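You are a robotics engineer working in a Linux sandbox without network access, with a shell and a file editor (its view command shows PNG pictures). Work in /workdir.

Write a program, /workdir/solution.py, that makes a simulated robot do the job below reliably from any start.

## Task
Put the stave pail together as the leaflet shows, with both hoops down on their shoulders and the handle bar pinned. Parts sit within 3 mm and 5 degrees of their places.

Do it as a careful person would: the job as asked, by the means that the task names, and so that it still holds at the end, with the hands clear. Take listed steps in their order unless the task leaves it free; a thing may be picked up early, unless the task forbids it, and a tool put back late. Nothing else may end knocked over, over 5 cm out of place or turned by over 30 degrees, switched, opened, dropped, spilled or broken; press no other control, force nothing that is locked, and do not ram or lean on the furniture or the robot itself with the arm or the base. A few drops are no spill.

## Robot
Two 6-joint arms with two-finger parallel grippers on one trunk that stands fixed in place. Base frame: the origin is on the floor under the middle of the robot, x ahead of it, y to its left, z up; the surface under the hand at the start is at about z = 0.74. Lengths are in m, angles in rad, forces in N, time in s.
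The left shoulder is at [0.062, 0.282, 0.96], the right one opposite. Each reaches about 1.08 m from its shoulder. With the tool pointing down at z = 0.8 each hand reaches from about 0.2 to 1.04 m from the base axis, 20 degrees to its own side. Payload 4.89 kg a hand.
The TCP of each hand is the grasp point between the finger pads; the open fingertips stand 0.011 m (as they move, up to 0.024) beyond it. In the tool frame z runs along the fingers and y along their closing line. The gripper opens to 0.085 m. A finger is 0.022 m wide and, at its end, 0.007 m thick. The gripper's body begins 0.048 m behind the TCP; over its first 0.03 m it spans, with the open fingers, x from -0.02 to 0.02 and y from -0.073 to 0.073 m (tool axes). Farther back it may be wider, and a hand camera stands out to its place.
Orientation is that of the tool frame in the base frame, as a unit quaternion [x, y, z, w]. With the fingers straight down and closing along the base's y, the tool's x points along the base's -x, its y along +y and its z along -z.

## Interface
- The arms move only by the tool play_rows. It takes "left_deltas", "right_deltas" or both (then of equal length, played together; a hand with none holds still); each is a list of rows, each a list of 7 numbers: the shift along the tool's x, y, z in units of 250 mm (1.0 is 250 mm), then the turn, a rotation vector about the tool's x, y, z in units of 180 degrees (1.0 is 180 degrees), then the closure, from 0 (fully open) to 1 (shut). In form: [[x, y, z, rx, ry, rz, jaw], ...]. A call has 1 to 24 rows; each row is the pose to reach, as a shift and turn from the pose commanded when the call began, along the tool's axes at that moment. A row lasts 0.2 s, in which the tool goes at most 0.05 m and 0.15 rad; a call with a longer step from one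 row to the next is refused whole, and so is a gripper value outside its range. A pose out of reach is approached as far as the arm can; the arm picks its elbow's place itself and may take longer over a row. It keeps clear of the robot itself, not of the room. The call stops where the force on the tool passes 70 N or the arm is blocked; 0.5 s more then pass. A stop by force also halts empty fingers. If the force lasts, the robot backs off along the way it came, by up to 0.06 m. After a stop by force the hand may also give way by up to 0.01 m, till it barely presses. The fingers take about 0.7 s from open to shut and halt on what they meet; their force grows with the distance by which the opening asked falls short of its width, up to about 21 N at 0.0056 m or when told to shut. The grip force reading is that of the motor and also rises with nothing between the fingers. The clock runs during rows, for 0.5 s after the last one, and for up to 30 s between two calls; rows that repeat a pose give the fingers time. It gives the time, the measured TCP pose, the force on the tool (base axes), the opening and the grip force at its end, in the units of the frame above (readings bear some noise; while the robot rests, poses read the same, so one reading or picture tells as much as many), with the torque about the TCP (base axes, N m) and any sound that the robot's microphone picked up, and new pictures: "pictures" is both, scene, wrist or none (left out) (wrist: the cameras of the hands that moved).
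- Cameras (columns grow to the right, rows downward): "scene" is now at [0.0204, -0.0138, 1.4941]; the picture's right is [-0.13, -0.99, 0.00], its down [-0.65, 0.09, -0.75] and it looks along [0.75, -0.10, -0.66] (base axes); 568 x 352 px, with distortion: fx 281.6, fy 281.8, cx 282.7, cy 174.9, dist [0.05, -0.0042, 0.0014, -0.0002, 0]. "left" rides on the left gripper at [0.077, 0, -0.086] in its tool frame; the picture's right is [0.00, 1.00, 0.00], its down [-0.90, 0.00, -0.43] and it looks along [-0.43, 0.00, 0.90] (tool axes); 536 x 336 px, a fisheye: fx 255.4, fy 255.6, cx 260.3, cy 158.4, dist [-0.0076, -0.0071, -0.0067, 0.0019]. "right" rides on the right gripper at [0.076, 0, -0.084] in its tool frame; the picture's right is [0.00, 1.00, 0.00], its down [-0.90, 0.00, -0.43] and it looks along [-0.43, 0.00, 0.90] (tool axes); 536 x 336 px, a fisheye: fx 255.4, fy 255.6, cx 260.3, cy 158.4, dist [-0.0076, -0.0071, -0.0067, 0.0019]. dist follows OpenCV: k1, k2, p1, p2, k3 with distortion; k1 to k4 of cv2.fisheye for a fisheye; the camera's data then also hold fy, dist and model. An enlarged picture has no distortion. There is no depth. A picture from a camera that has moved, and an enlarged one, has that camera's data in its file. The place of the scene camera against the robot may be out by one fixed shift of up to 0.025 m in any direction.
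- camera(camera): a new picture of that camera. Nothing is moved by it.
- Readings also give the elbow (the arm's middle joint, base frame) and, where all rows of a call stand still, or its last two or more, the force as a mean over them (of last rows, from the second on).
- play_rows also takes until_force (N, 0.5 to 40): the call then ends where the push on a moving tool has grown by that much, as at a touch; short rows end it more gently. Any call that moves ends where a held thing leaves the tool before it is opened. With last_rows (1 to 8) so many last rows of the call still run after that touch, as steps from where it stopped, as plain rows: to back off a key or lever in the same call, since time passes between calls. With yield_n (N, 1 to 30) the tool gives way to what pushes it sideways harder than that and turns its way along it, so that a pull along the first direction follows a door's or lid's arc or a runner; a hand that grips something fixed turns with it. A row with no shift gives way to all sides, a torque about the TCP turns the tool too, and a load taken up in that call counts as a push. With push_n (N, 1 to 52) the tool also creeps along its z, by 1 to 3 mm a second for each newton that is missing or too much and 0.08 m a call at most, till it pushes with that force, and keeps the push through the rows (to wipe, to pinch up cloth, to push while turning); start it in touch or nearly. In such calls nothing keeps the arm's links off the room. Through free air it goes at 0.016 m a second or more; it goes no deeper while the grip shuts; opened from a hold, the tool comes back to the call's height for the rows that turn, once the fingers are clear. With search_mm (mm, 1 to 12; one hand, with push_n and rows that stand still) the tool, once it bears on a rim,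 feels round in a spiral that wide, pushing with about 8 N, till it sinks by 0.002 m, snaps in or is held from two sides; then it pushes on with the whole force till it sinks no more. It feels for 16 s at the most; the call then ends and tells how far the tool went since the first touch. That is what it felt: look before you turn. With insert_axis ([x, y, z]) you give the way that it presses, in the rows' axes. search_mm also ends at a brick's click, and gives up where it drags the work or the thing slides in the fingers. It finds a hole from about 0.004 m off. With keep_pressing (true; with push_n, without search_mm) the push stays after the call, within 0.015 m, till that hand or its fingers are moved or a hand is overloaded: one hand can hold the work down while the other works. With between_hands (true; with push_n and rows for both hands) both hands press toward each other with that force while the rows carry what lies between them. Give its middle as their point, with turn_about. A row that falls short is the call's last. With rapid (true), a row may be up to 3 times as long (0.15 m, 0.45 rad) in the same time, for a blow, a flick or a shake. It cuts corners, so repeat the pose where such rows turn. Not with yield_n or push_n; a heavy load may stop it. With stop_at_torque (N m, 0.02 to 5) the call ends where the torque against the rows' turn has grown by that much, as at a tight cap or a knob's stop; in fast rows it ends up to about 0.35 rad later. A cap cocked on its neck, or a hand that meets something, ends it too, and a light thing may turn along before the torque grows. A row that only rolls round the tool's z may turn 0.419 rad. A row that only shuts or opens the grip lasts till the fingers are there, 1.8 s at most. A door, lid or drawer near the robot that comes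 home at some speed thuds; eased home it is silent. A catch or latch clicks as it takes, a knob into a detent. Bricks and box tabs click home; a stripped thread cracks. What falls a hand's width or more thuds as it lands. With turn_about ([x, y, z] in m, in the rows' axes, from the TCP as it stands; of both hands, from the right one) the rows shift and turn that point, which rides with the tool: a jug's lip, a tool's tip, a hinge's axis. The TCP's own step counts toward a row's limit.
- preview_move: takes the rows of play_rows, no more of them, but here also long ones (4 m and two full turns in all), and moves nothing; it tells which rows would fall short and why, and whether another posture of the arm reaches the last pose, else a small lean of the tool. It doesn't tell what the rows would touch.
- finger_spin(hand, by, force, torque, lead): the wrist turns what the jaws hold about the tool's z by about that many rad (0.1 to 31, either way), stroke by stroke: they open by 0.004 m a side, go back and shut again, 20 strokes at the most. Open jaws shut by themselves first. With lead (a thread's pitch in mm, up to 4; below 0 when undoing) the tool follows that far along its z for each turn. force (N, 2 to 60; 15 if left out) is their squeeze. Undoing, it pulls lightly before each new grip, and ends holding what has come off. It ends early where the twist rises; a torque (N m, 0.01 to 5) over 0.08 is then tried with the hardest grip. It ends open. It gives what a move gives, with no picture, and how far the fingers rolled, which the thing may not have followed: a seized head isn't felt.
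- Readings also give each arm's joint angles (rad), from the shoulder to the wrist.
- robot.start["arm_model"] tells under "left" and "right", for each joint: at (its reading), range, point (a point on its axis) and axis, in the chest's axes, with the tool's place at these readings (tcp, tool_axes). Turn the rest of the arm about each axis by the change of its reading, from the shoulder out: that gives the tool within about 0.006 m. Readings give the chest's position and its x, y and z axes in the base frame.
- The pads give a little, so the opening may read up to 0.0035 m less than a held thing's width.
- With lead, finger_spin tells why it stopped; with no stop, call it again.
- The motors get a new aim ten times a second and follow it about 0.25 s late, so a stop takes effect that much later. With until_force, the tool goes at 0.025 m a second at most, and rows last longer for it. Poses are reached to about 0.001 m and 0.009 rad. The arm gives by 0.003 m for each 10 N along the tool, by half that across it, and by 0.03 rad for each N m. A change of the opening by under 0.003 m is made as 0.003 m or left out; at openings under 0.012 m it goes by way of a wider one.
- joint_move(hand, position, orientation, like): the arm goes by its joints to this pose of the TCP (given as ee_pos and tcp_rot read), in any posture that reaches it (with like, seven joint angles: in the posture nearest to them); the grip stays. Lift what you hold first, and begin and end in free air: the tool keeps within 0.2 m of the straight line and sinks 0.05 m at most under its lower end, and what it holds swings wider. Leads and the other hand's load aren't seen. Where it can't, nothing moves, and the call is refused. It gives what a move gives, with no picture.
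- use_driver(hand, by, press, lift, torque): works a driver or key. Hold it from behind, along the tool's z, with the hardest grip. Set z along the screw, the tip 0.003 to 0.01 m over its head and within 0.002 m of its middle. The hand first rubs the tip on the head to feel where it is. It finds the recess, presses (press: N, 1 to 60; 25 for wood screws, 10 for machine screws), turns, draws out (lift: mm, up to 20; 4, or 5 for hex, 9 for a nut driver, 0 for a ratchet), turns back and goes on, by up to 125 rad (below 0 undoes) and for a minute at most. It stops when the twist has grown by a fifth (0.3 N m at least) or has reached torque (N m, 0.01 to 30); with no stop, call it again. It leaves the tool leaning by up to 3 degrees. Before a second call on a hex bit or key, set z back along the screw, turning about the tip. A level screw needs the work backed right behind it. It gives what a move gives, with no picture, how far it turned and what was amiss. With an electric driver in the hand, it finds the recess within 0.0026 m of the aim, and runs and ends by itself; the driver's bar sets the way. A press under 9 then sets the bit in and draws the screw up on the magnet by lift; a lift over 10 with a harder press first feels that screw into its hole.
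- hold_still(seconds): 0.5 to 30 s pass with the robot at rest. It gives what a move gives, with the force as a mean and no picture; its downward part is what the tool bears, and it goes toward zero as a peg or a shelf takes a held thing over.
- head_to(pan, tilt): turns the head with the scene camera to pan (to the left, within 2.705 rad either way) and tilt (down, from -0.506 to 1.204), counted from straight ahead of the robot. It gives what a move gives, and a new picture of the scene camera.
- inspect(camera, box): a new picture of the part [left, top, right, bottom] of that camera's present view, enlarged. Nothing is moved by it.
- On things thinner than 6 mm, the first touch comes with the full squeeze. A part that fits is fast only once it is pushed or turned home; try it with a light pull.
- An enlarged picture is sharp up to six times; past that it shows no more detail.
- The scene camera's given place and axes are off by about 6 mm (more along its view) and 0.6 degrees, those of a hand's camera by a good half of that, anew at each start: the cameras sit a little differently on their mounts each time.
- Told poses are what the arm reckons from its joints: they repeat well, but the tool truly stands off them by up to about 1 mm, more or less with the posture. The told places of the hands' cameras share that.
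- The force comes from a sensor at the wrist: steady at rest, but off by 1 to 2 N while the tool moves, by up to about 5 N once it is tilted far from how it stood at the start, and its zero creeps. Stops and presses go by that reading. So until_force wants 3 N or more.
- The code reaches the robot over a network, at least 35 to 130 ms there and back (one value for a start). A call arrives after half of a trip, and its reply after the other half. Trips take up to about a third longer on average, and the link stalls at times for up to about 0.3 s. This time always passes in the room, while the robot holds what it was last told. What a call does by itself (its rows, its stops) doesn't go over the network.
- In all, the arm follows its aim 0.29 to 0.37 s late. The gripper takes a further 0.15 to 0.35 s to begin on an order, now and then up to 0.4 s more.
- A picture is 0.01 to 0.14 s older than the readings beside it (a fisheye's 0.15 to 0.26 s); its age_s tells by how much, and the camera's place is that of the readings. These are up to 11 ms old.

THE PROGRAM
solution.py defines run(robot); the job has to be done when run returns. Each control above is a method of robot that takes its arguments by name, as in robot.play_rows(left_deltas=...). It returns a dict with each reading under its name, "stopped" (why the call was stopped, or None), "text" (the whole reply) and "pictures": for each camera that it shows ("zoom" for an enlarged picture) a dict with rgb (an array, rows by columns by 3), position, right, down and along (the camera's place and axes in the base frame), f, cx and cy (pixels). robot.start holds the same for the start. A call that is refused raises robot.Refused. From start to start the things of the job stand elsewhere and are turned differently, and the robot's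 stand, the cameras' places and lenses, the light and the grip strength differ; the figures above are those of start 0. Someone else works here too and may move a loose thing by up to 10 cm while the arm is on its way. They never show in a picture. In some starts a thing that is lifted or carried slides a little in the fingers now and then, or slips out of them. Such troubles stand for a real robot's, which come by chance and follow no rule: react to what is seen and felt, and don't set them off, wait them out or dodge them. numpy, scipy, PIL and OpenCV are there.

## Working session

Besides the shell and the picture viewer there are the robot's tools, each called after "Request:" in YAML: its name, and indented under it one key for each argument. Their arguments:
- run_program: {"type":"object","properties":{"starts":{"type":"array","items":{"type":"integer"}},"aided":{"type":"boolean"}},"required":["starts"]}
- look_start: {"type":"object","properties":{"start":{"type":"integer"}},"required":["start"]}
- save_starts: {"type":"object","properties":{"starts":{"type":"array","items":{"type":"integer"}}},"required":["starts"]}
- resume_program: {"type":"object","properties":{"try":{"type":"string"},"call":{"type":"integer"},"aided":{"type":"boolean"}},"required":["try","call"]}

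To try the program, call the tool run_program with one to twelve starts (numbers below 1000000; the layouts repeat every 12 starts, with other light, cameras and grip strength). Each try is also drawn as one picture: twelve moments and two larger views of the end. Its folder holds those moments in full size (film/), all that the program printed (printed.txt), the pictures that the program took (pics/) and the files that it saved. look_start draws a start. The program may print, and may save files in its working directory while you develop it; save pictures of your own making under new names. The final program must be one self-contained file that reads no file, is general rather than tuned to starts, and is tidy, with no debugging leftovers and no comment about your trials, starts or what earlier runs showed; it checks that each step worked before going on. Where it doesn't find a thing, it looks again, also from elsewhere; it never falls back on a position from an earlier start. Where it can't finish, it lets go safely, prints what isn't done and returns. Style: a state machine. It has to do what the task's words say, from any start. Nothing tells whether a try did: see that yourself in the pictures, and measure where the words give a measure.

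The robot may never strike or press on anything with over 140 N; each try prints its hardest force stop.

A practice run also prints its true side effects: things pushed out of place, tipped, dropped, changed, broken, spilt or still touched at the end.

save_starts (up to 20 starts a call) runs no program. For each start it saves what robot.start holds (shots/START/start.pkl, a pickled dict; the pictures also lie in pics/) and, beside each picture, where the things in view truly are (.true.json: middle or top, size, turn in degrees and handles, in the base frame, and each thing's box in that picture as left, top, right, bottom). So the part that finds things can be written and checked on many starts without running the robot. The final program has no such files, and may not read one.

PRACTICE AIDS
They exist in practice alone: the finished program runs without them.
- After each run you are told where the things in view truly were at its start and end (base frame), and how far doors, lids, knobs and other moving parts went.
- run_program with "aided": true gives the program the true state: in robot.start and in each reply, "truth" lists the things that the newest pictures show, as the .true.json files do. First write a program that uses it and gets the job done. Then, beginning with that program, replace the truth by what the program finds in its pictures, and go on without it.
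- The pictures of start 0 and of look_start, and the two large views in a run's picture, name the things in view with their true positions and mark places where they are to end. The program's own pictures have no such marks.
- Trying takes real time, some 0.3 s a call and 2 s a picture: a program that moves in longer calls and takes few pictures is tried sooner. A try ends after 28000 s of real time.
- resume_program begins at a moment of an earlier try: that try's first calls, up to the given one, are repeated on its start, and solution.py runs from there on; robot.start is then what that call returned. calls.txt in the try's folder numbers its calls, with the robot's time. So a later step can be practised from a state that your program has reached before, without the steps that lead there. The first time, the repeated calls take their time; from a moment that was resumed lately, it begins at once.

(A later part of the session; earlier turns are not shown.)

```bash
cd /workdir && cat src/e_motion.py
```

```text
from d_fit import *  # dev

# ---------------------------------------------------------------- the robot

class Trouble(Exception):
    """A step did not go as planned; looking again may mend it."""


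class Arm:
    def __init__(self, side, start):
        chest = pose(start["chest position"], tidy(np.array(start["chest axes"]).T))
        self.side = side
        self.kin = Kinematics(start["arm_model"][side], chest)
        self.base = apply(chest, self.kin.base * self.kin.mirror)
        self.opening = OPEN
        self.load = self.grip = None
        self.trail = []
        self.read(start)

    def read(self, reply):
        value = lambda name: np.array(reply[self.side + "_" + name], float)
        self.T = pose(value("ee_pos"), Rotation.from_quat(value("tcp_rot")).as_matrix())
        self.width, self.force = float(value("gripper_width")), value("force")
        self.balls = arm_balls(self.kin.forward(value("joint angles")[Kinematics.JOINTS])[1])[0]
        if self.load:
            self.load.T = self.T @ self.grip

    def reaches(self, poses):
        return self.kin.inverse(poses)[1].all()

    def joints(self, T):
        return self.kin.inverse(T)[0][0]

    def holding(self, T):
        """The tool pose that brings the load to T."""
        return T @ inv(self.grip)


class Rig:
    """The robot's controls in terms of poses in the base frame."""

    def __init__(self, robot):
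        self.robot = robot
        self.arms = [Arm(side, robot.start) for side in ("left", "right")]
        self.mounts = {"left": Mount(0.004, 0.007), "right": Mount(0.004, 0.007), "scene": Mount(0.02, 0.012)}
        self.lenses = {name: self.view(name, robot.start["pictures"][name]) for name in self.mounts}
        self.lens_poses = {arm.side: inv(arm.T) @ self.lenses[arm.side].told for arm in self.arms}

    def other(self, arm):
        return self.arms[1 - self.arms.index(arm)]

    def absorb(self, reply):
        for arm in self.arms:
            arm.read(reply)
        return reply["stopped"]

    def play(self, arm, poses, **options):
        """Run through the poses and come to rest on the last. Gives the reason of a stop, or None."""
        poses = list(poses) + [poses[-1]]
        for k in range(0, len(poses), 24):
            rows = [[*(d[:3] / 0.25), *(d[3:] / math.pi), 1 - arm.opening / OPEN]
                    for d in (twist(arm.T, T) for T in poses[k:k + 24])]
            try:
                reply = self.robot.play_rows(**{arm.side + "_deltas": np.array(rows).tolist()}, **options)
            except self.robot.Refused as refusal:
                raise Trouble(f"a move was refused: {refusal}")
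            way = [arm.T] + poses[k:k + 24]
            stop = self.absorb(reply)
            arm.trail += way[:np.argmin([np.dot(gap(T, arm.T), (1, 0.1)) for T in way]) + 1]
            if stop:
                return stop
        return None

    def run(self, arm, poses, **options):
        stop = self.play(arm, poses, **options)
        if stop:
            raise Trouble(stop)

    def slide(self, arm, *goals, step=0.02):
        """Straight lines through free air."""
        self.run(arm, straight([arm.T, *goals], step))

    def withdraw(self, arm, *goals):
        """Straight lines out into free air, from where there is no way to retrace."""
        try:
            self.slide(arm, *goals)
        finally:
            arm.trail = []

    def feel(self, arm, *goals, force=4.0, step=0.005):
        """Straight lines that end at a touch. Tells whether there was one."""
        stop = self.play(arm, straight([arm.T, *goals], step), until_force=force)
        if stop and "as much as was asked" not in stop:
            raise Trouble(stop)
        return bool(stop)

    def set_jaws(self, arm, opening):
        arm.opening = min(opening, OPEN)
        self.play(arm, [arm.T])

    def aim_head(self, target):
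        x, y, z = target - self.lenses["scene"].pose[:3, 3]
        reply = self.robot.head_to(pan=math.atan2(y, x), tilt=min(math.atan2(-z, math.hypot(x, y)), 1.2))
        self.absorb(reply)
        return self.picture("scene")

    def view(self, camera, picture):
        return View(picture, self.mounts[camera], [(arm.T, arm.width) for arm in self.arms],
                    [ball for arm in self.arms for ball in zip(arm.balls, 1.15 * BALL_RADII)])

    def picture(self, camera):
        self.lenses[camera] = self.view(camera, self.robot.camera(camera=camera)["pictures"][camera])
        return self.lenses[camera]

    def lens(self, camera):
        """The camera as it now stands, without a new picture."""
        lens = self.lenses[camera]
        for arm in self.arms:
            if arm.side == camera:
                lens.told = arm.T @ self.lens_poses[camera]
        return lens

    def zoom(self, camera, points, margin=0.012):
        """An enlarged picture of what lies round the points: a list of one view, or of none if they are out of sight."""
        lens = self.lens(camera)
        px = lens.project(points)
        px = px[lens.inside(px) & ((points - lens.pose[:3, 3]) @ lens.pose[:3, 2] > 0)]
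        if len(px) < max(1, len(points) // 5):
            return []
        border = margin * lens.focal[0] / np.linalg.norm(points.mean(0) - lens.pose[:3, 3])
        low, high = px.min(0) - border, px.max(0) + border
        half = np.minimum(np.maximum((high - low) / 2, max(high - low) / 3.2), lens.size / 2 - 1)
        half = np.maximum(half, 30)
        centre = np.clip((low + high) / 2, half, lens.size - 1 - half)
        box = np.r_[centre - half, centre + half].round().astype(int).tolist()
        view = self.view(camera, self.robot.inspect(camera=camera, box=box)["pictures"]["zoom"])
        if "gain" in lens.cache:
            view.cache["gain"] = lens.cache["gain"]
        return [view]


def straight(poses, step):
    rows = []
    for A, B in zip(poses, poses[1:]):
        shift, turn = gap(A, B)
        n = max(1, math.ceil(max(shift / step, turn / min(0.12, 6 * step))))
        rows += [between(A, B, k / n) for k in range(1, n + 1)]
    return rows


# ------------------------------------------------------- clearance and routes

class World:
    """What is known of the table and of all that is on it."""

    def __init__(self):
        self.table_z = 0.74
        self.table = np.array([[0.0, -9.0], [9.0, 9.0]])
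        self.things = []
        self.clutter = np.zeros((0, 3))
        self.drags = []

    def room_gaps(self, pts):
        """Distances to the table top and to the walls behind the table and to its right."""
        return np.minimum(pts[..., 2] - self.table_z,
                          np.minimum(self.table[1, 0] - pts[..., 0], pts[..., 1] - self.table[0, 1]) + 0.05)

    def of_kind(self, *kinds):
        return [t for t in self.things if t.kind in kinds]

    def ground(self, point):
        """The height at which a stave would stand there."""
        in_rack = any(np.all(np.abs(apply(inv(rack.T), point)[:2]) < RACK[:2]) for rack in self.of_kind("rack"))
        return self.table_z + RACK[2] * in_rack

    def changed(self, gone=(), come=()):
        world = copy.copy(self)
        world.things = [t for t in self.things if t not in gone] + list(come)
        return world


MARGIN = 0.025


class Space:
    """The clearance of an arm among the things. `beside` is the other arm, where it is to count."""

    def __init__(self, world, skip=(), beside=None):
        self.world = world
        clouds = [t.skin for t in world.things if t not in skip] + [world.clutter, TRUNK]
        self.balls, self.radii = TRUNK, np.full(len(TRUNK), TRUNK_RADIUS)
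        if beside:
            clouds.append(apply(beside.T, gripper_skin(round(beside.width / MM))))
            self.balls, self.radii = np.vstack([TRUNK, beside.balls]), np.r_[self.radii, BALL_RADII]
        self.points = np.vstack(clouds)
        self.tree = cKDTree(self.points, balanced_tree=False, compact_nodes=False)

    def near(self, pts, cap):
        return np.minimum(self.tree.query(pts, distance_upper_bound=cap)[0], cap)

    def load_gap(self, shape, T, cap=MARGIN):
        return self.near(apply(T, shape.sparse), cap).min()

    def hand_gap(self, T, width, cap=MARGIN):
        """The gripper against the things."""
        local = apply(inv(T), self.points)
        local = local[(local[:, 2] < 0.025 + cap) & (np.abs(local[:, 1]) < 0.075 + cap)
                      & (np.abs(local[:, 0] - 0.023) < 0.08 + cap) & (local[:, 2] > -0.205 - cap)]
        slim = (local[:, 2] > cap - 0.075) & (np.abs(local[:, 0]) > 0.02 + cap)
        return gripper_gaps(local[~slim], width).min(initial=cap)

    def arm_gaps(self, kin, q, width, cap=MARGIN):
        """For rows of joint angles: the links against everything, and the gripper against the robot."""
        T, links = kin.forward(q)
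        balls = arm_balls(links)
        gaps = np.minimum(self.near(balls, cap + 0.07), self.world.room_gaps(balls)) - BALL_RADII
        foreign = np.linalg.norm(balls[:, 1:, None] - self.balls, axis=3) - BALL_RADII[1:, None] - self.radii
        robot = np.concatenate([balls[:, :13], np.broadcast_to(self.balls, (len(T),) + self.balls.shape)], 1)
        hand = gripper_gaps((robot - T[:, None, :3, 3]) @ T[:, :3, :3], width) - np.r_[BALL_RADII[:13], self.radii]
        return np.minimum(np.minimum(gaps.min(1), foreign.min((1, 2))), np.minimum(hand.min(1), cap))

    def gaps(self, kin, q, width, carried=None):
        """For rows of joint angles: the least clearance of all, and the height of the lowest point over the table."""
        T = kin.forward(q)[0]
        place = lambda pts: pts @ T[:, :3, :3].transpose(0, 2, 1) + T[:, None, :3, 3]
        corners = gripper_corners(width)
        body = place(corners.reshape(-1, 3))
        gaps = self.arm_gaps(kin, q, width)
        if carried is not None:
            load = place(carried)
            body = np.concatenate([body, load], 1)
            robot = np.linalg.norm(load[:, ::10, None] - self.balls, axis=3) - self.radii
            gaps = np.minimum(gaps, np.minimum(self.near(load, MARGIN).min(1), robot.min((1, 2))))
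        gaps = np.minimum(gaps, self.world.room_gaps(body).min(1))
        radii = np.linalg.norm(corners[:, -1] - corners[:, 0], axis=1) / 2
        rough = (self.near(place(corners.mean(1)), MARGIN + radii.max()) - radii).min(1)
        for k in np.nonzero(rough < gaps)[0]:
            gaps[k] = min(gaps[k], self.hand_gap(T[k], width))
        return gaps, body[..., 2].min(1) - self.world.table_z


class Route:
    """A way for one arm through free air, made of straight pieces in joint space."""

    CRUISE = 0.15
    WEIGHTS = np.array([3, 3, 2.5, 1.3, 1.3, 1])

    def __init__(self, space, arm, goal):
        self.space, self.arm, self.kin = space, arm, arm.kin
        self.width = arm.width if arm.load else max(arm.width, arm.opening)
        self.carried = apply(arm.grip, arm.load.shape.sparse) if arm.load else None
        self.ends = np.array([arm.T, goal])
        self.joints = self.kin.inverse(self.ends)[0]
        self.end_gaps, self.end_heights = space.gaps(self.kin, self.joints, self.width, self.carried)

    def piece(self, a, b, fineness=0.015):
        T = self.kin.forward(np.linspace(a, b, 7))[0]
        length = sum(max(shift + 0.15 * turn, 0.3 * turn) for shift, turn in map(gap, T, T[1:]))
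        return np.linspace(a, b, max(2, math.ceil(length / fineness) + 1))

    def clear(self, q, high, widening):
        """Whether the rows keep the margin; near its ends the way may be as tight and as low as they are."""
        gaps, heights = self.space.gaps(self.kin, q, self.width, self.carried)
        away = self.kin.forward(q)[0][:, None, :3, 3] - self.ends[:, :3, 3]
        eased = np.minimum(self.end_gaps, np.maximum(self.end_gaps - 3 * MM, 0.6 * self.end_gaps)) - 0.5 * MM
        need = np.minimum((eased + widening * np.linalg.norm(away, axis=2)).min(1), MARGIN - MM)
        floor = (self.end_heights - 0.02 + 1.2 * np.linalg.norm(away[..., :2], axis=2)).min(1)
        return (gaps >= need) & ((heights >= np.minimum(floor, self.CRUISE)) | (not high))

    def waypoints(self, count):
        """The two ends, raised and drawn-in poses near them, and random postures between those."""
        raised = [shifted(T, up * EZ + back * unit((self.arm.base - T[:3, 3]) * [1, 1, 0]))
                  for T in self.ends for up in (0.06, 0.12, 0.2) for back in (0, 0.06, 0.15)]
        raised += [shifted(T, up * EZ + 0.025 * heading(a)) for T in self.ends for up in (0.05, 0.14) for a in range(6)]
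        q, ok = self.kin.inverse(raised)
        pool = np.vstack([self.joints, q[ok], self.kin.inverse(home_pose(self.arm))[0]])
        random = np.random.default_rng(count)
        a, b = pool[random.integers(len(pool), size=(2, count))]
        mixed = a + random.random((count, 6)) * (b - a) + random.normal(0, 0.15, (count, 6))
        back, ok = self.kin.inverse(self.kin.forward(mixed)[0])
        return np.vstack([pool, mixed[ok & (np.abs(back - mixed).max(1) < 0.01)]])

    def blocked(self, a, b, rules):
        """A posture on the piece that is not clear, or None."""
        rows = self.piece(a, b)
        for some in (rows[1::4], rows):
            bad = some[~self.clear(some, *rules)]
            if len(bad):
                return bad[len(bad) // 2]
        return None

    def search(self, count, patience, *rules):
        """Try the shortest chain of waypoints; a blocked piece makes all pieces that pass near there dearer."""
        q = self.waypoints(count)
        q = q[self.clear(q, *rules) | (np.arange(len(q)) < 2)]
        spans = (q - q[:, None]) * self.WEIGHTS
        lengths = np.linalg.norm(spans, axis=2) + 1e-6
        cost, tried = lengths + 0.25, np.eye(len(q), dtype=bool)
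        for _ in range(patience):
            before = csgraph.dijkstra(cost, indices=1, return_predecessors=True)[1]
            if before[0] < 0:
                break
            path = [0]
            while path[-1] != 1:
                path.append(before[path[-1]])
            untried = [(a, b) for a, b in zip(path, path[1:]) if not tried[a, b]]
            if not untried:
                return q[path]
            a, b = untried[-1]
            tried[a, b] = tried[b, a] = True
            bad = self.blocked(q[a], q[b], rules)
            if bad is not None:
                to = ((bad - q) * self.WEIGHTS)[:, None]
                share = np.clip((to * spans).sum(2) / lengths ** 2, 0, 1)[..., None]
                cost += ~tried * np.exp(-((to - share * spans) ** 2).sum(2) / 0.1)
                cost[a, b] = cost[b, a] = 0
        return None

    def rows(self):
        for attempt in ((10, 60, True, 0.08), (20, 80, False, 0.03), (120, 300, False, 0.01)):
            path = self.search(*attempt)
            if path is not None:
                break
        else:
            raise Trouble(f"the {self.arm.side} arm finds no free way")
        rows = []
        for a, b in zip(path, path[1:]):
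            q = self.piece(a, b)
            T = self.kin.forward(q)[0]
            gaps = self.space.gaps(self.kin, q, self.width, self.carried)[0]
            steps = np.array(list(map(gap, T, T[1:])))
            pace = np.clip(np.minimum(gaps[1:], gaps[:-1]) / MARGIN, 0.4, 1)
            time = np.r_[0, np.cumsum(np.maximum(steps[:, 0] / 0.042, steps[:, 1] / 0.13) / pace)]
            marks = np.linspace(0, time[-1], math.ceil(time[-1]) + 1)[1:]
            rows += list(self.kin.forward(a + np.outer(np.interp(marks, time, np.linspace(0, 1, len(q))), b - a))[0])
        return rows[:-1] + [self.ends[1]]


def home_pose(arm):
    """Drawn back and aside, so that the camera sees the middle of the table beside the fingers."""
    return pose([0.46, 0.43 * arm.kin.sign, 1.15], rot(0.3 * arm.kin.sign * EZ) @ rot(-0.2 * EY) @ DOWN)
```

```bash
cd /workdir && cat src/f_grasp.py
```

```text
from e_motion import *  # dev

# ------------------------------------------------------------------- grasps

class Grasp:
    """The tool's pose in a part's frame. With a `final` grasp the part can be put in its place."""

    def __init__(self, tip, along, closing, width, cost, final):
        self.T = pose(tip - along * fingertip(width), np.column_stack([np.cross(closing, along), closing, along]))
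        self.width, self.cost, self.final = width, cost, final


def both_ways(tip, along, closing, width, cost, final=False):
    return [Grasp(np.asarray(tip, float), along, side * closing, width, cost, final) for side in (1, -1)]


def degrees(*angles):
    return [math.radians(a) * side for a in angles for side in ((1, -1) if a else (1,))]


BALANCE = {kind: 0.455 * length for kind, length in STAVE_LENGTH.items()}


def width_grasps(kind):
    """From edge to edge of a stave."""
    grasps = []
    for z in np.array([8, 22, 55, 70, 100, 130, 165] if kind == "long" else [8, 20, 30, 55, 65, 108]) * MM:
        corner = max(stave_outline(STAVE_RADII[np.searchsorted(SHOULDERS, z)]), key=lambda point: point[0])
        for face, lean in itertools.product((1, -1), degrees(0, 15, 30, 45)):
            for deep in np.array([10, 7, 4.5, 2.5] + [0.8, -1.5] * (face > 0)) * MM:
                tip = [0, corner[1] + face * (deep - 11 * MM * abs(math.sin(lean))), z]
                cost = 12 * abs(z - BALANCE[kind]) + lean ** 2 + 150 * max(7 * MM - deep, 0)
                grasps += both_ways(tip, face * EY * math.cos(lean) + EZ * math.sin(lean), EX, 2 * corner[0], cost)
    return grasps


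def stave_grasps(kind):
    top, long = STAVE_LENGTH[kind], kind == "long"
    thick = STAVE_RADII - APOTHEM
    grasps = width_grasps(kind)
    for tilt in degrees(0, 15, 30, 45, 60, 75, 90):
        along = np.array([math.sin(tilt), 0, -math.cos(tilt)])
        reach = (15 if long else 13 - 3 * abs(math.sin(2 * tilt))) * MM
        for aside in np.array([0, 4, -4, 8, -8]) * MM:
            centre = np.array([aside, thick[2] / 2, top - (22 if long else 14) * MM])
            grasps += both_ways(centre + reach * along, along, EY, thick[2], 1.2 * tilt ** 2 + 50 * abs(aside), True)
    for lean in degrees(0, 15, 30, 45):
        along = np.array([0, math.sin(lean), -math.cos(lean)])
        grasps += both_ways([0, 5 * MM, top - 12 * MM] + 10 * MM * along, along, EX, 38 * MM, 1 + lean ** 2)
    for lean in degrees(0, 15, 30, 45, 60, 90, 120, 135, 150, 165) + [math.pi]:
        along = np.array([math.cos(lean), 0, math.sin(lean)])
        for section, z in enumerate(np.array([20, 65, 106][:2 + long]) * MM):
            for deep in np.array([12, 4, -4]) * MM:
                if math.sin(lean) > -0.8 and (abs(math.sin(lean)) < 0.6 or section == 0):
                    cost = 12 * abs(z - BALANCE[kind]) + 50 * (12 * MM - deep)
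                    grasps += both_ways([0, thick[section] / 2, z] + deep * along, along, EY, thick[section], cost)
    return grasps


def crown_grasps(kind):
    """Shallow grasps on the top of a stave that stands in the pail."""
    thick, grasps = STAVE_RADII[2] - APOTHEM, []
    for tilt in degrees(0, 15, 30):
        along = np.array([math.sin(tilt), 0, -math.cos(tilt)])
        tip = [0, thick / 2, STAVE_LENGTH[kind] - 10.5 * MM + 9 * MM * abs(math.sin(tilt))]
        grasps += both_ways(tip, along, EY, thick, 4 * tilt ** 2)
    return grasps


def brace_grasps():
    """Across the top of a long stave in the pail, clear of the bar and of a hand on the bar's head."""
    grasps = []
    for lean in degrees(20, 30, 45):
        along, across = np.array([[0, math.sin(lean), -math.cos(lean)], [0, math.cos(lean), math.sin(lean)]])
        corner = STAVE_LENGTH["long"] * EZ + np.array([0, 11, -18] if lean > 0 else [0, 18, -24]) * MM
        grasps += both_ways(corner - 11 * MM * across, along, EX, 38 * MM, 0.0)
    return grasps


PINCH = {"wide": 11 * MM, "narrow": 9 * MM}


def rim_grasps(radius, height, depth, faces):
    grasps = []
    for out in map(heading, np.arange(24) * math.pi / 12):
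        for face in faces:
            for tilt in degrees(0, 20):
                along = -face * EZ * math.cos(tilt) + np.cross(EZ, out) * math.sin(tilt)
                z = height / 2 + face * (height / 2 - depth + 11 * MM * abs(math.sin(tilt)))
                grasps += both_ways((radius - MM) * out + z * EZ, along, out, 2 * MM, 8 * tilt ** 2, True)
    return grasps


def bar_grasps():
    grasps = []
    for face in (1, -1):
        for tilt in np.radians([0, 10, 20, 30]):
            along = np.array([math.sin(tilt), 0, -face * math.cos(tilt)])
            z = -face * (4.7 * MM - 11 * MM * math.sin(tilt))
            x = BAR_NECK - 3.5 * MM - 11 * MM * math.cos(tilt)
            grasps += both_ways([x, 0, z], along, EY, 30 * MM, 5 * tilt ** 2, True)
    for closing, down in ((EY, EZ), (EY, -EZ), (EZ, EY), (EZ, -EY)):
        for tilt in degrees(0, 30):
            for x in (0.0, -0.03, 0.03, 0.06):
                tip = x * EX + (4.5 * MM - 11 * MM * abs(math.sin(tilt))) * down
                grasps += both_ways(tip, down * math.cos(tilt) + EX * math.sin(tilt), closing, BAR_SIDE,
                                    10 * abs(x) + tilt ** 2)
    return grasps


def pin_grasps():
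    grasps = []
    for out in map(heading, np.arange(24) * math.pi / 12):
        closing = np.cross(EZ, out)
        grasps += both_ways((PIN_SHAFT + 15 * MM) * EZ, -EZ, closing, 2 * PIN_HEAD_R, 0.0, True)
        for tilt, deep in itertools.product(np.radians([35, 45, 55, 65, 75]), (5.2 * MM, 4 * MM)):
            tip = (11 * MM * math.cos(tilt) - deep) * out + (PIN_SHAFT + 3 * MM + 11 * MM * math.sin(tilt)) * EZ
            grasps += both_ways(tip, -out * math.sin(tilt) - EZ * math.cos(tilt), closing, 2 * PIN_HEAD_R,
                                300 * (5.2 * MM - deep), True)
    return grasps


GRASPS = {kind: stave_grasps(kind) for kind in STAVE_LENGTH}
GRASPS.update({kind: rim_grasps(*HOOPS[kind], PINCH[kind], (1, -1)) for kind in HOOPS})
GRASPS.update(bottom=rim_grasps(RIM, RIM_TOP, 8 * MM, (1,)), bar=bar_grasps(), pin=pin_grasps())


# ------------------------------------------------------------------ planning

class Seat:
    """A place for a part, the poses by which it gets there from free air, and how the other hand has to help."""

    def __init__(self, name, way, cost=0.0, helper=None):
        self.name, self.way, self.cost, self.helper = name, np.array(way), cost, helper


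class Choice:
    def __init__(self, cost, **fields):
        self.cost = cost
        self.__dict__.update(fields)


def cheapest(options, examine, bound=math.inf, patience=40):
    """The best choice among (least cost, option) pairs, which `examine` turns into a choice or into None."""
    best = None
    for floor, option in sorted(options, key=lambda pair: pair[0]):
        patience -= best is not None
        if floor >= bound or patience < 0:
            break
        choice = examine(option)
        if choice and floor + choice.cost < bound:
            best = choice
            bound = best.cost = floor + choice.cost
    return best


def tightness(clearance):
    """What a small clearance costs."""
    return math.inf if clearance < 1.2 * MM else max(0.0, 7 * MM - clearance) ** 2 / (3 * MM) ** 2


def strain(q):
    """What awkward postures cost: a nearly straight elbow, a wrist near its limits."""
    over = lambda value, limit: np.maximum(value - limit, 0)
    return (3 * over(-q[..., 2], -0.5) + over(np.abs(q[..., 4] - math.pi / 2), 0.5) + 0.04 * np.abs(q[..., 5])
            + 2 * over(np.abs(q[..., 5]), 2.8) + over(np.abs(q[..., 1] + q[..., 2] - q[..., 3]), 0.8))


def backed(T, distance):
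    return T @ pose(-distance * EZ)


def covered(space, thing):
    """Whether something lies on the thing."""
    near = space.points[space.tree.query_ball_point(thing.middle, thing.shape.radius + 0.03)]
    near = near[near[:, 2] > thing.skin[:, 2].min() + 0.008]
    lifted = [thing.shape.depths(apply(inv(shifted(thing.T, up * EZ)), near)).min(1) for up in (0, 0.006, 0.014, 0.03)]
    return ((np.min(lifted[1:], 0) < -2.5 * MM) & (lifted[0] > -1.5 * MM)).sum() > 5


def pick_options(world, arm, thing, grasps):
    """The grasps that the arm reaches from above, with what they cost."""
    if not grasps:
        return []
    T = thing.T @ np.reshape([g.T for g in grasps], (-1, 4, 4))
    q, ok = arm.kin.inverse(T)
    ok &= (T[:, 2, 2] < -0.3) & arm.kin.inverse(backed(T, 0.05))[1] & arm.kin.inverse(pose(0.03 * EZ) @ T)[1]
    pads = np.array([[11 * MM, g.width / 2 + 11 * MM, fingertip(g.width + 8 * MM)] for g in grasps])
    ok &= T[:, 2, 3] - (np.abs(T[:, 2, :3]) * pads).sum(1) > world.table_z
    cost = strain(q) + 1.5 * (1 + T[:, 2, 2]) + sum(2.0 * (np.abs(T - miss).max((1, 2)) < 0.2) for miss in thing.misses)
    return [(cost[k] + grasps[k].cost, grasps[k]) for k in np.nonzero(ok)[0]]


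def examine_pick(space, arm, thing, grasp):
    T = thing.T @ grasp.T
    corners = apply(T, np.vstack([gripper_corners(grasp.width + play) for play in (0, 8 * MM)]))
    if space.world.room_gaps(corners).min() < 1.0 * MM:
        return None
    closed = min(space.hand_gap(T, grasp.width, 7 * MM), space.hand_gap(shifted(T, 0.025 * EZ), grasp.width, 7 * MM))
    if closed < 1.2 * MM or space.arm_gaps(arm.kin, arm.joints(T), OPEN)[0] < 0.012:
        return None

    def examine(play):
        gaps = [space.hand_gap(backed(T, back), grasp.width + play, 7 * MM) for back in (0, 0.02, 0.05)]
        if space.world.room_gaps(apply(T, gripper_corners(grasp.width + play))).min() < 1.3 * MM:
            return None
        return Choice(tightness(min(closed, *gaps)), action="pick", arm=arm, thing=thing, grasp=grasp, opening=grasp.width + play)

    return cheapest([(0.0, 20 * MM), (0.3, 13 * MM), (1.5, 8 * MM)], examine)


class Stance:
    """An arm imagined at a pose."""

    def __init__(self, arm, T, width):
        self.arm, self.T, self.width = arm, T, width
        self.balls = arm_balls(arm.kin.forward(arm.joints(T))[1])[0]
        self.space = Space(World(), beside=self)

    def leaves_room(self, arm, T, width, least=3 * MM):
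        return (arm is not self.arm and self.space.arm_gaps(arm.kin, arm.joints(T), width)[0] > 0.015
                and self.space.hand_gap(T, width) > least and self.space.hand_gap(backed(T, 0.04), width) > 2 * least)


def plan_holds(world, arms, thing, grasps):
    """All ways to take hold of a thing where it stands, best first."""
    space, holds = Space(world, [thing] + [arm.load for arm in arms]), []
    for arm in arms:
        for cost, grasp in pick_options(world, arm, thing, grasps):
            hold = examine_pick(space, arm, thing, grasp)
            if hold and hold.cost < math.inf:
                hold.cost += cost
                hold.stance = Stance(arm, thing.T @ grasp.T, grasp.width)
                holds.append(hold)
    return sorted(holds, key=lambda hold: hold.cost)


RELEASE = 9 * MM


def plan_seat(space, arm, shape, grip, width, seats, slack=0.0):
    """The best seat for a part that the tool holds with the pose `grip` in the part's frame. `slack` eases the margins."""
    def examine(seat):
        tools = seat.way @ grip
        if seat.helper and not all(seat.helper.stance.leaves_room(arm, T, width, 3 * MM - slack) for T in tools[::-1]):
            return None
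        if space.load_gap(shape, seat.way[0]) < 6 * MM - slack:
            return None
        if space.arm_gaps(arm.kin, arm.kin.inverse(tools)[0], width).min() < 0.012 - slack:
            return None
        gaps = [space.hand_gap(T, width, 7 * MM) for T in tools[:-1]]
        gaps += [space.hand_gap(backed(tools[-1], back), width + RELEASE, 7 * MM) for back in (0, 0.03)]
        gaps.append(space.world.room_gaps(apply(tools[-1], gripper_corners(width))).min() + 4 * MM)
        return Choice(tightness(min(gaps) + slack / 2) / 2, seat=seat)

    options = []
    ends = np.array([[seat.way[0] @ grip, seat.way[-1] @ grip, backed(seat.way[-1] @ grip, 0.04)] for seat in seats])
    q, ok = arm.kin.inverse(ends, LEAST_BEND - 40 * slack)
    for seat, rows, fine in zip(seats, q.reshape(-1, 3, 6), ok.reshape(-1, 3)):
        if fine.all() and np.ptp(rows, axis=0).max() < 1.0:
            options.append((seat.cost + strain(rows).max(), seat))
    return cheapest(options, examine, patience=8)


def hands_apart(giving, taking):
    """The least clearance between two grippers on one part, as the second comes and the first leaves."""
    near = gripper_skin(round(giving.width / MM) + 10)
    gaps = [gripper_gaps(apply(inv(backed(taking.T, a)) @ backed(giving.T, b), near[::3]), taking.width + 20 * MM).min()
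            for a, b in ((0, 0), (0.04, 0), (0, 0.04))]
    return min(gaps)


def takers(space, arm, thing, seats):
    """The final grasps with which the arm could seat the thing, best first."""
    found = []
    for grasp in sorted((g for g in GRASPS[thing.kind] if g.final), key=lambda g: g.cost):
        if len(found) >= 12:
            break
        seating = plan_seat(space, arm, thing.shape, grasp.T, grasp.width, seats)
        if seating:
            found.append((grasp.cost + seating.cost, grasp))
    return sorted(found, key=lambda pair: pair[0])


RELAY = 4.0


def plan_fetch(world, arms, things, seats):
    """The best thing to take next, with which arm and grasp, be it straight to a seat or by way of the other hand."""
    best = None
    spaces = {thing: Space(world, [thing]) for thing in things}
    things = [thing for thing in things if not covered(spaces[thing], thing)]
    for relay, thing, arm in itertools.product((False, True), things, arms):
        space, bound = spaces[thing], best.cost if best else math.inf
        options = pick_options(world, arm, thing, [g for g in GRASPS[thing.kind] if g.final != relay])
        least = min(seat.cost for seat in seats)
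        options = [(cost + relay * RELAY + least, grasp) for cost, grasp in options if cost + relay * RELAY + least < bound]
        seconds = takers(space, arms[1 - arms.index(arm)], thing, seats) if relay and options else []

        def examine(grasp):
            pick = examine_pick(space, arm, thing, grasp)
            if pick and relay:
                rest = next((cost for cost, second in seconds if hands_apart(grasp, second) > 8 * MM), math.inf)
            else:
                seating = pick and plan_seat(space, arm, thing.shape, grasp.T, grasp.width, seats)
                rest = seating.cost if seating else math.inf
            if pick:
                pick.cost += rest - least
            return pick

        if seconds or not relay:
            best = cheapest(options, examine, bound) or best
    return best


def plan_relay(world, giver, taker, seats, places):
    """Where the giver should hold out its load, and how the taker should grasp it."""
    thing = giver.load
    space = Space(world, [thing])
    giving = Choice(0, T=inv(giver.grip), width=giver.width)
    turns = Rotation.random(1500, random_state=0).as_matrix()
    held = np.array([[pose(place - R @ thing.shape.middle, R) for R in turns] for place in places]).reshape(-1, 4, 4)

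    def postures(arm, T):
        q, ok = arm.kin.inverse(T)
        return q, np.where(ok & arm.kin.inverse(backed(T, 0.07))[1], strain(q) + 2 * (1 + T[:, 2, 2]) ** 2, math.inf)

    first, first_cost = postures(giver, held @ giving.T)
    first_cost += 0.1 * np.abs(first - giver.joints(giver.T)).sum(1)

    def examine(grasp):
        apart = hands_apart(giving, grasp)
        second, second_cost = postures(taker, held @ grasp.T)
        total = first_cost + second_cost
        for k in np.argsort(total)[:40 * (apart > 5 * MM)]:
            if (total[k] < math.inf and space.gaps(giver.kin, first[k], OPEN, apply(giver.grip, thing.shape.sparse))[0] >= MARGIN
                    and space.gaps(taker.kin, second[k], OPEN)[0] >= MARGIN
                    and Stance(giver, held[k] @ giving.T, giver.width).leaves_room(taker, held[k] @ grasp.T, grasp.width)):
                return Choice(total[k] + tightness(apart / 2), held=held[k], grasp=grasp)
        return None

    return cheapest(takers(space, taker, thing, seats), examine, patience=5)


UPSIDES = {"short": [EZ, EY, -EY], "long": [EZ, EY, -EY], "bar": [EZ, -EZ, EY, -EY], "wide": [EZ, -EZ],
           "narrow": [EZ, -EZ], "bottom": [EZ], "pin": [heading(k * math.pi / 12) for k in range(24)]}


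def upside(kind, tool):
    """Of the sides that a part can rest with upward, the one toward a tool with this pose in the part's frame."""
    return min(UPSIDES[kind], key=lambda up: up @ tool[:3, 2])


def plan_lift(world, arms, things):
    """The best grasp on any of the things that is only to be set down elsewhere."""
    best = None
    for thing in things:
        space = Space(world, [thing])
        grasps = [g for g in GRASPS[thing.kind] if upside(thing.kind, g.T) @ g.T[:3, 2] < -0.55]
        for arm in [] if covered(space, thing) else arms:
            examine = functools.partial(examine_pick, space, arm, thing)
            best = cheapest(pick_options(world, arm, thing, grasps), examine, best.cost if best else math.inf) or best
    return best


def plan_parking(world, arm, avoid):
    """The tool's pose at which its load comes to rest in the open, well away from the point to avoid."""
    thing, space = arm.load, Space(world, [arm.load])
    up = upside(thing.kind, inv(arm.grip))
    tool = pose(R=frame(up, np.roll(up, 1) + 0.1).T) @ pose(-thing.shape.middle) @ inv(arm.grip)
    load = apply(arm.grip, thing.shape.sparse)
    lowest = apply(tool, np.vstack([load, *gripper_corners(arm.width)]))[:, 2].min()
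    spots = layers((lattice(world.table + [[0.13], [-0.13]], 0.03), world.table_z))
    room = space.near(spots + 0.02 * EZ, 0.2) - np.linalg.norm(apply(tool, load)[:, :2], axis=1).max()
    costs = (30 * np.maximum(0.08 - room, 0) + 20 * np.maximum(0.28 - np.linalg.norm(spots - avoid, axis=1), 0)
             + 10 * np.maximum(np.linalg.norm((spots - arm.base)[:, :2], axis=1) - 0.66, 0) + np.linalg.norm(spots - thing.middle, axis=1))
    T = np.array([[pose(spot - lowest * EZ, rot(a * EZ)) @ tool for a in np.arange(8) * math.pi / 4] for spot in spots]).reshape(-1, 4, 4)
    q, ok = arm.kin.inverse(T)
    ok &= arm.kin.inverse(pose(0.14 * EZ) @ T)[1]
    costs = np.repeat(costs, 8) + 2 * strain(q)

    def examine(T):
        above = arm.kin.inverse([shifted(T, up * EZ) for up in (0.02, 0.06)])[0]
        free = space.gaps(arm.kin, above, arm.width + 0.02, load)[0].min() > 0.012
        return Choice(0, T=T) if free and min(space.hand_gap(T, OPEN), space.load_gap(thing.shape, T @ arm.grip)) > 0.012 else None

    return cheapest(zip(costs[ok], T[ok]), examine)


def laid_flat(world, thing):
    """The pose of a lying thing once it has nothing under it but the table."""
    up = thing.T[:3, :3] @ upside(thing.kind, inv(thing.T) @ pose(R=DOWN))
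    flat = centred(thing.kind, thing.middle, rot(math.acos(min(up[2], 1)) * unit(np.cross(up, EZ))) @ thing.T[:3, :3])
    return shifted(flat.T, (world.table_z - flat.skin[:, 2].min()) * EZ)


def plan_drag(world, arms, thing):
    """A press with the shut fingers, and a pull, that bring a lying thing to where it can be lifted."""
    space, flat, axis = Space(world, [thing]), laid_flat(world, thing), thing.T[:3, :3] @ thing.shape.axis
    if thing.kind not in SLENDER or abs(axis[2]) > 0.4:
        return None
    near = space.points[space.tree.query_ball_point(thing.middle, 0.22)]
    overlap = lambda shift: (thing.shape.depths(apply(inv(shifted(thing.T, shift)), near)).min(1) < -MM).sum()
    bearing, at_first = math.atan2(axis[1], axis[0]), overlap(0 * EZ)

    def press(T, along, R):
        spot = pose(apply(T, thing.shape.middle + along * thing.shape.axis), R)
        skin = apply(T, thing.shape.skin)
        under = np.all(np.abs(apply(inv(spot), skin)[:, :2]) < [12 * MM, 8 * MM], 1)
        return pose([*spot[:2, 3], skin[under, 2].max(initial=world.table_z) + fingertip(0.0)], R)

    @functools.lru_cache(maxsize=None)
    def outcome(a, length):
        end = shifted(flat, length * heading(a))
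        free = all(overlap(d * heading(a)) <= at_first + 4 for d in np.arange(0.006, length, 0.006))
        return free and space.load_gap(thing.shape, end) > 6 * MM and plan_lift(world.changed([thing]), arms, [thing.at(end)])

    def examine(option):
        arm, along, R, a, length = option
        T, shift = press(thing.T, along, R), length * heading(a)
        poses = [shifted(T, up * EZ) for up in (0.05, 0.02, 0)] + [shifted(press(flat, along, R), t * shift) for t in (0.6, 1)]
        if not outcome(a, length) or not arm.reaches(poses):
            return None
        if space.arm_gaps(arm.kin, arm.kin.inverse(poses)[0], 0.0).min() < 0.012:
            return None
        clearance = min(space.hand_gap(T, 0.0, 7 * MM) for T in poses + [shifted(T, t * shift) for t in (0.15, 0.35)])
        return Choice(tightness(clearance) + outcome(a, length).cost, action="drag", arm=arm, thing=thing, T=T,
                      lowest=min(T[2, 3], poses[-1][2, 3]) - 6 * MM, shift=shift)

    futile = [unit(shift) for middle, shift in world.drags if np.linalg.norm(middle - thing.middle) < 8 * MM]
    options = []
    for arm, along, k in itertools.product(arms, np.array([0, 0.3, -0.3, 0.6, -0.6]) * thing.shape.radius, range(4)):
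        R = rot((bearing + k * math.pi / 2) * EZ) @ DOWN
        posture = strain(arm.joints(pose(thing.middle, R))) + 0.5 * (k % 2)
        for a, length in itertools.product(np.arange(12) * math.pi / 6, (0.04, 0.07, 0.11)):
            cost = posture + 10 * length + abs(along) * (5 + 60 * abs(math.sin(a)))
            cost += sum(4 * max(tried @ heading(bearing + a), 0) ** 4 for tried in futile)
            options.append((cost, (arm, along, R, bearing + a, length)))
    return cheapest(options, examine, patience=60)


def slides_freely(space, thing, shift):
    least = min(space.load_gap(thing.shape, thing.T), 8 * MM)
    return all(space.load_gap(thing.shape, shifted(thing.T, t * shift)) >= least for t in (0.25, 0.5, 0.75, 1))


def plan_draw(world, arms, ring, shift):
    """A pinch on the rim of the bottom or of a hoop, by which it can be drawn along the table."""
    space = Space(world, [ring])
    leading = [g for g in GRASPS[ring.kind] if unit((ring.T @ g.T)[:2, 3] - ring.middle[:2]) @ unit(shift[:2]) > 0.7]
    for hold in plan_holds(world, arms, ring, leading):
        way = [shifted(hold.stance.T, t * shift) for t in (0.25, 0.5, 0.75, 1)]
        if hold.arm.reaches(way) and min(space.hand_gap(T, 0.015) for T in way) > 4 * MM:
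            hold.action, hold.opening, hold.shift = "draw", 11 * MM, shift
            return hold
    return None


def first(plans):
    return next(filter(None, plans), None)


def plan_removal(world, arms, crowd, thing):
    """A way to draw a hoop out from under a thing, or else to lift or drag one of the crowd round it."""
    def draws(hoop):
        space, away = Space(world, [hoop, thing]), math.atan2(*(hoop.middle - thing.middle)[1::-1])
        shifts = [length * heading(away + a) for length in (0.07, 0.05, 0.03) for a in degrees(0, 20, 40)]
        on_table = lambda point: np.all((point[:2] > world.table[0] + 0.05) & (point[:2] < world.table[1] - 0.05))
        return (plan_draw(world, arms, hoop, s) for s in shifts if on_table(hoop.middle + s) and slides_freely(space, hoop, s))

    under = [t for t in crowd if t.kind in HOOPS and cKDTree(t.skin).query(thing.skin)[0].min() < 6 * MM]
    return (first(plan for hoop in under for plan in draws(hoop)) or plan_lift(world, arms, crowd)
            or first(plan_drag(world, arms, t) for t in crowd))


def plan_clearing(world, arms, things, loose):
    """The first step toward getting one of the things into the open: on the thing itself, or on what is in its way."""
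    def by(planner, thing):
        beside = cKDTree(thing.skin)
        crowd = [t for t in loose if t is not thing and beside.query(t.skin[::5])[0].min() < 0.08]
        plan = planner(world, arms, thing)
        if plan or not crowd or not planner(world.changed(crowd), arms, thing):
            return plan
        needed = [t for t in crowd if not planner(world.changed(set(crowd) - {t}), arms, thing)]
        return plan_removal(world, arms, needed, thing) or plan_removal(world, arms, crowd, thing)

    lift = lambda world, arms, thing: plan_lift(world, arms, [thing])
    return plan_lift(world, arms, things) or first(by(planner, thing) for planner in (lift, plan_drag) for thing in things)


FARTHEST = 0.845


def plan_site(world, arms, bottom):
    """The shift that brings the bottom to where both hands reach all round it."""
    space = Space(world, world.of_kind(*GRASPS))

    def cost(shift):
        reach = max(np.linalg.norm((bottom.middle + shift - arm.base)[:2]) for arm in arms)
        return 4 * max(reach - FARTHEST, 0) + np.linalg.norm(shift) + 0.03 * shift.any()

    shifts = [d * heading(a) for d in (0, 0.03, 0.045, 0.06, 0.08, 0.1, 0.125, 0.15) for a in np.radians(range(120, 241, 15))]
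    return next(shift for shift in sorted(shifts, key=cost) if slides_freely(space, bottom, shift))
```

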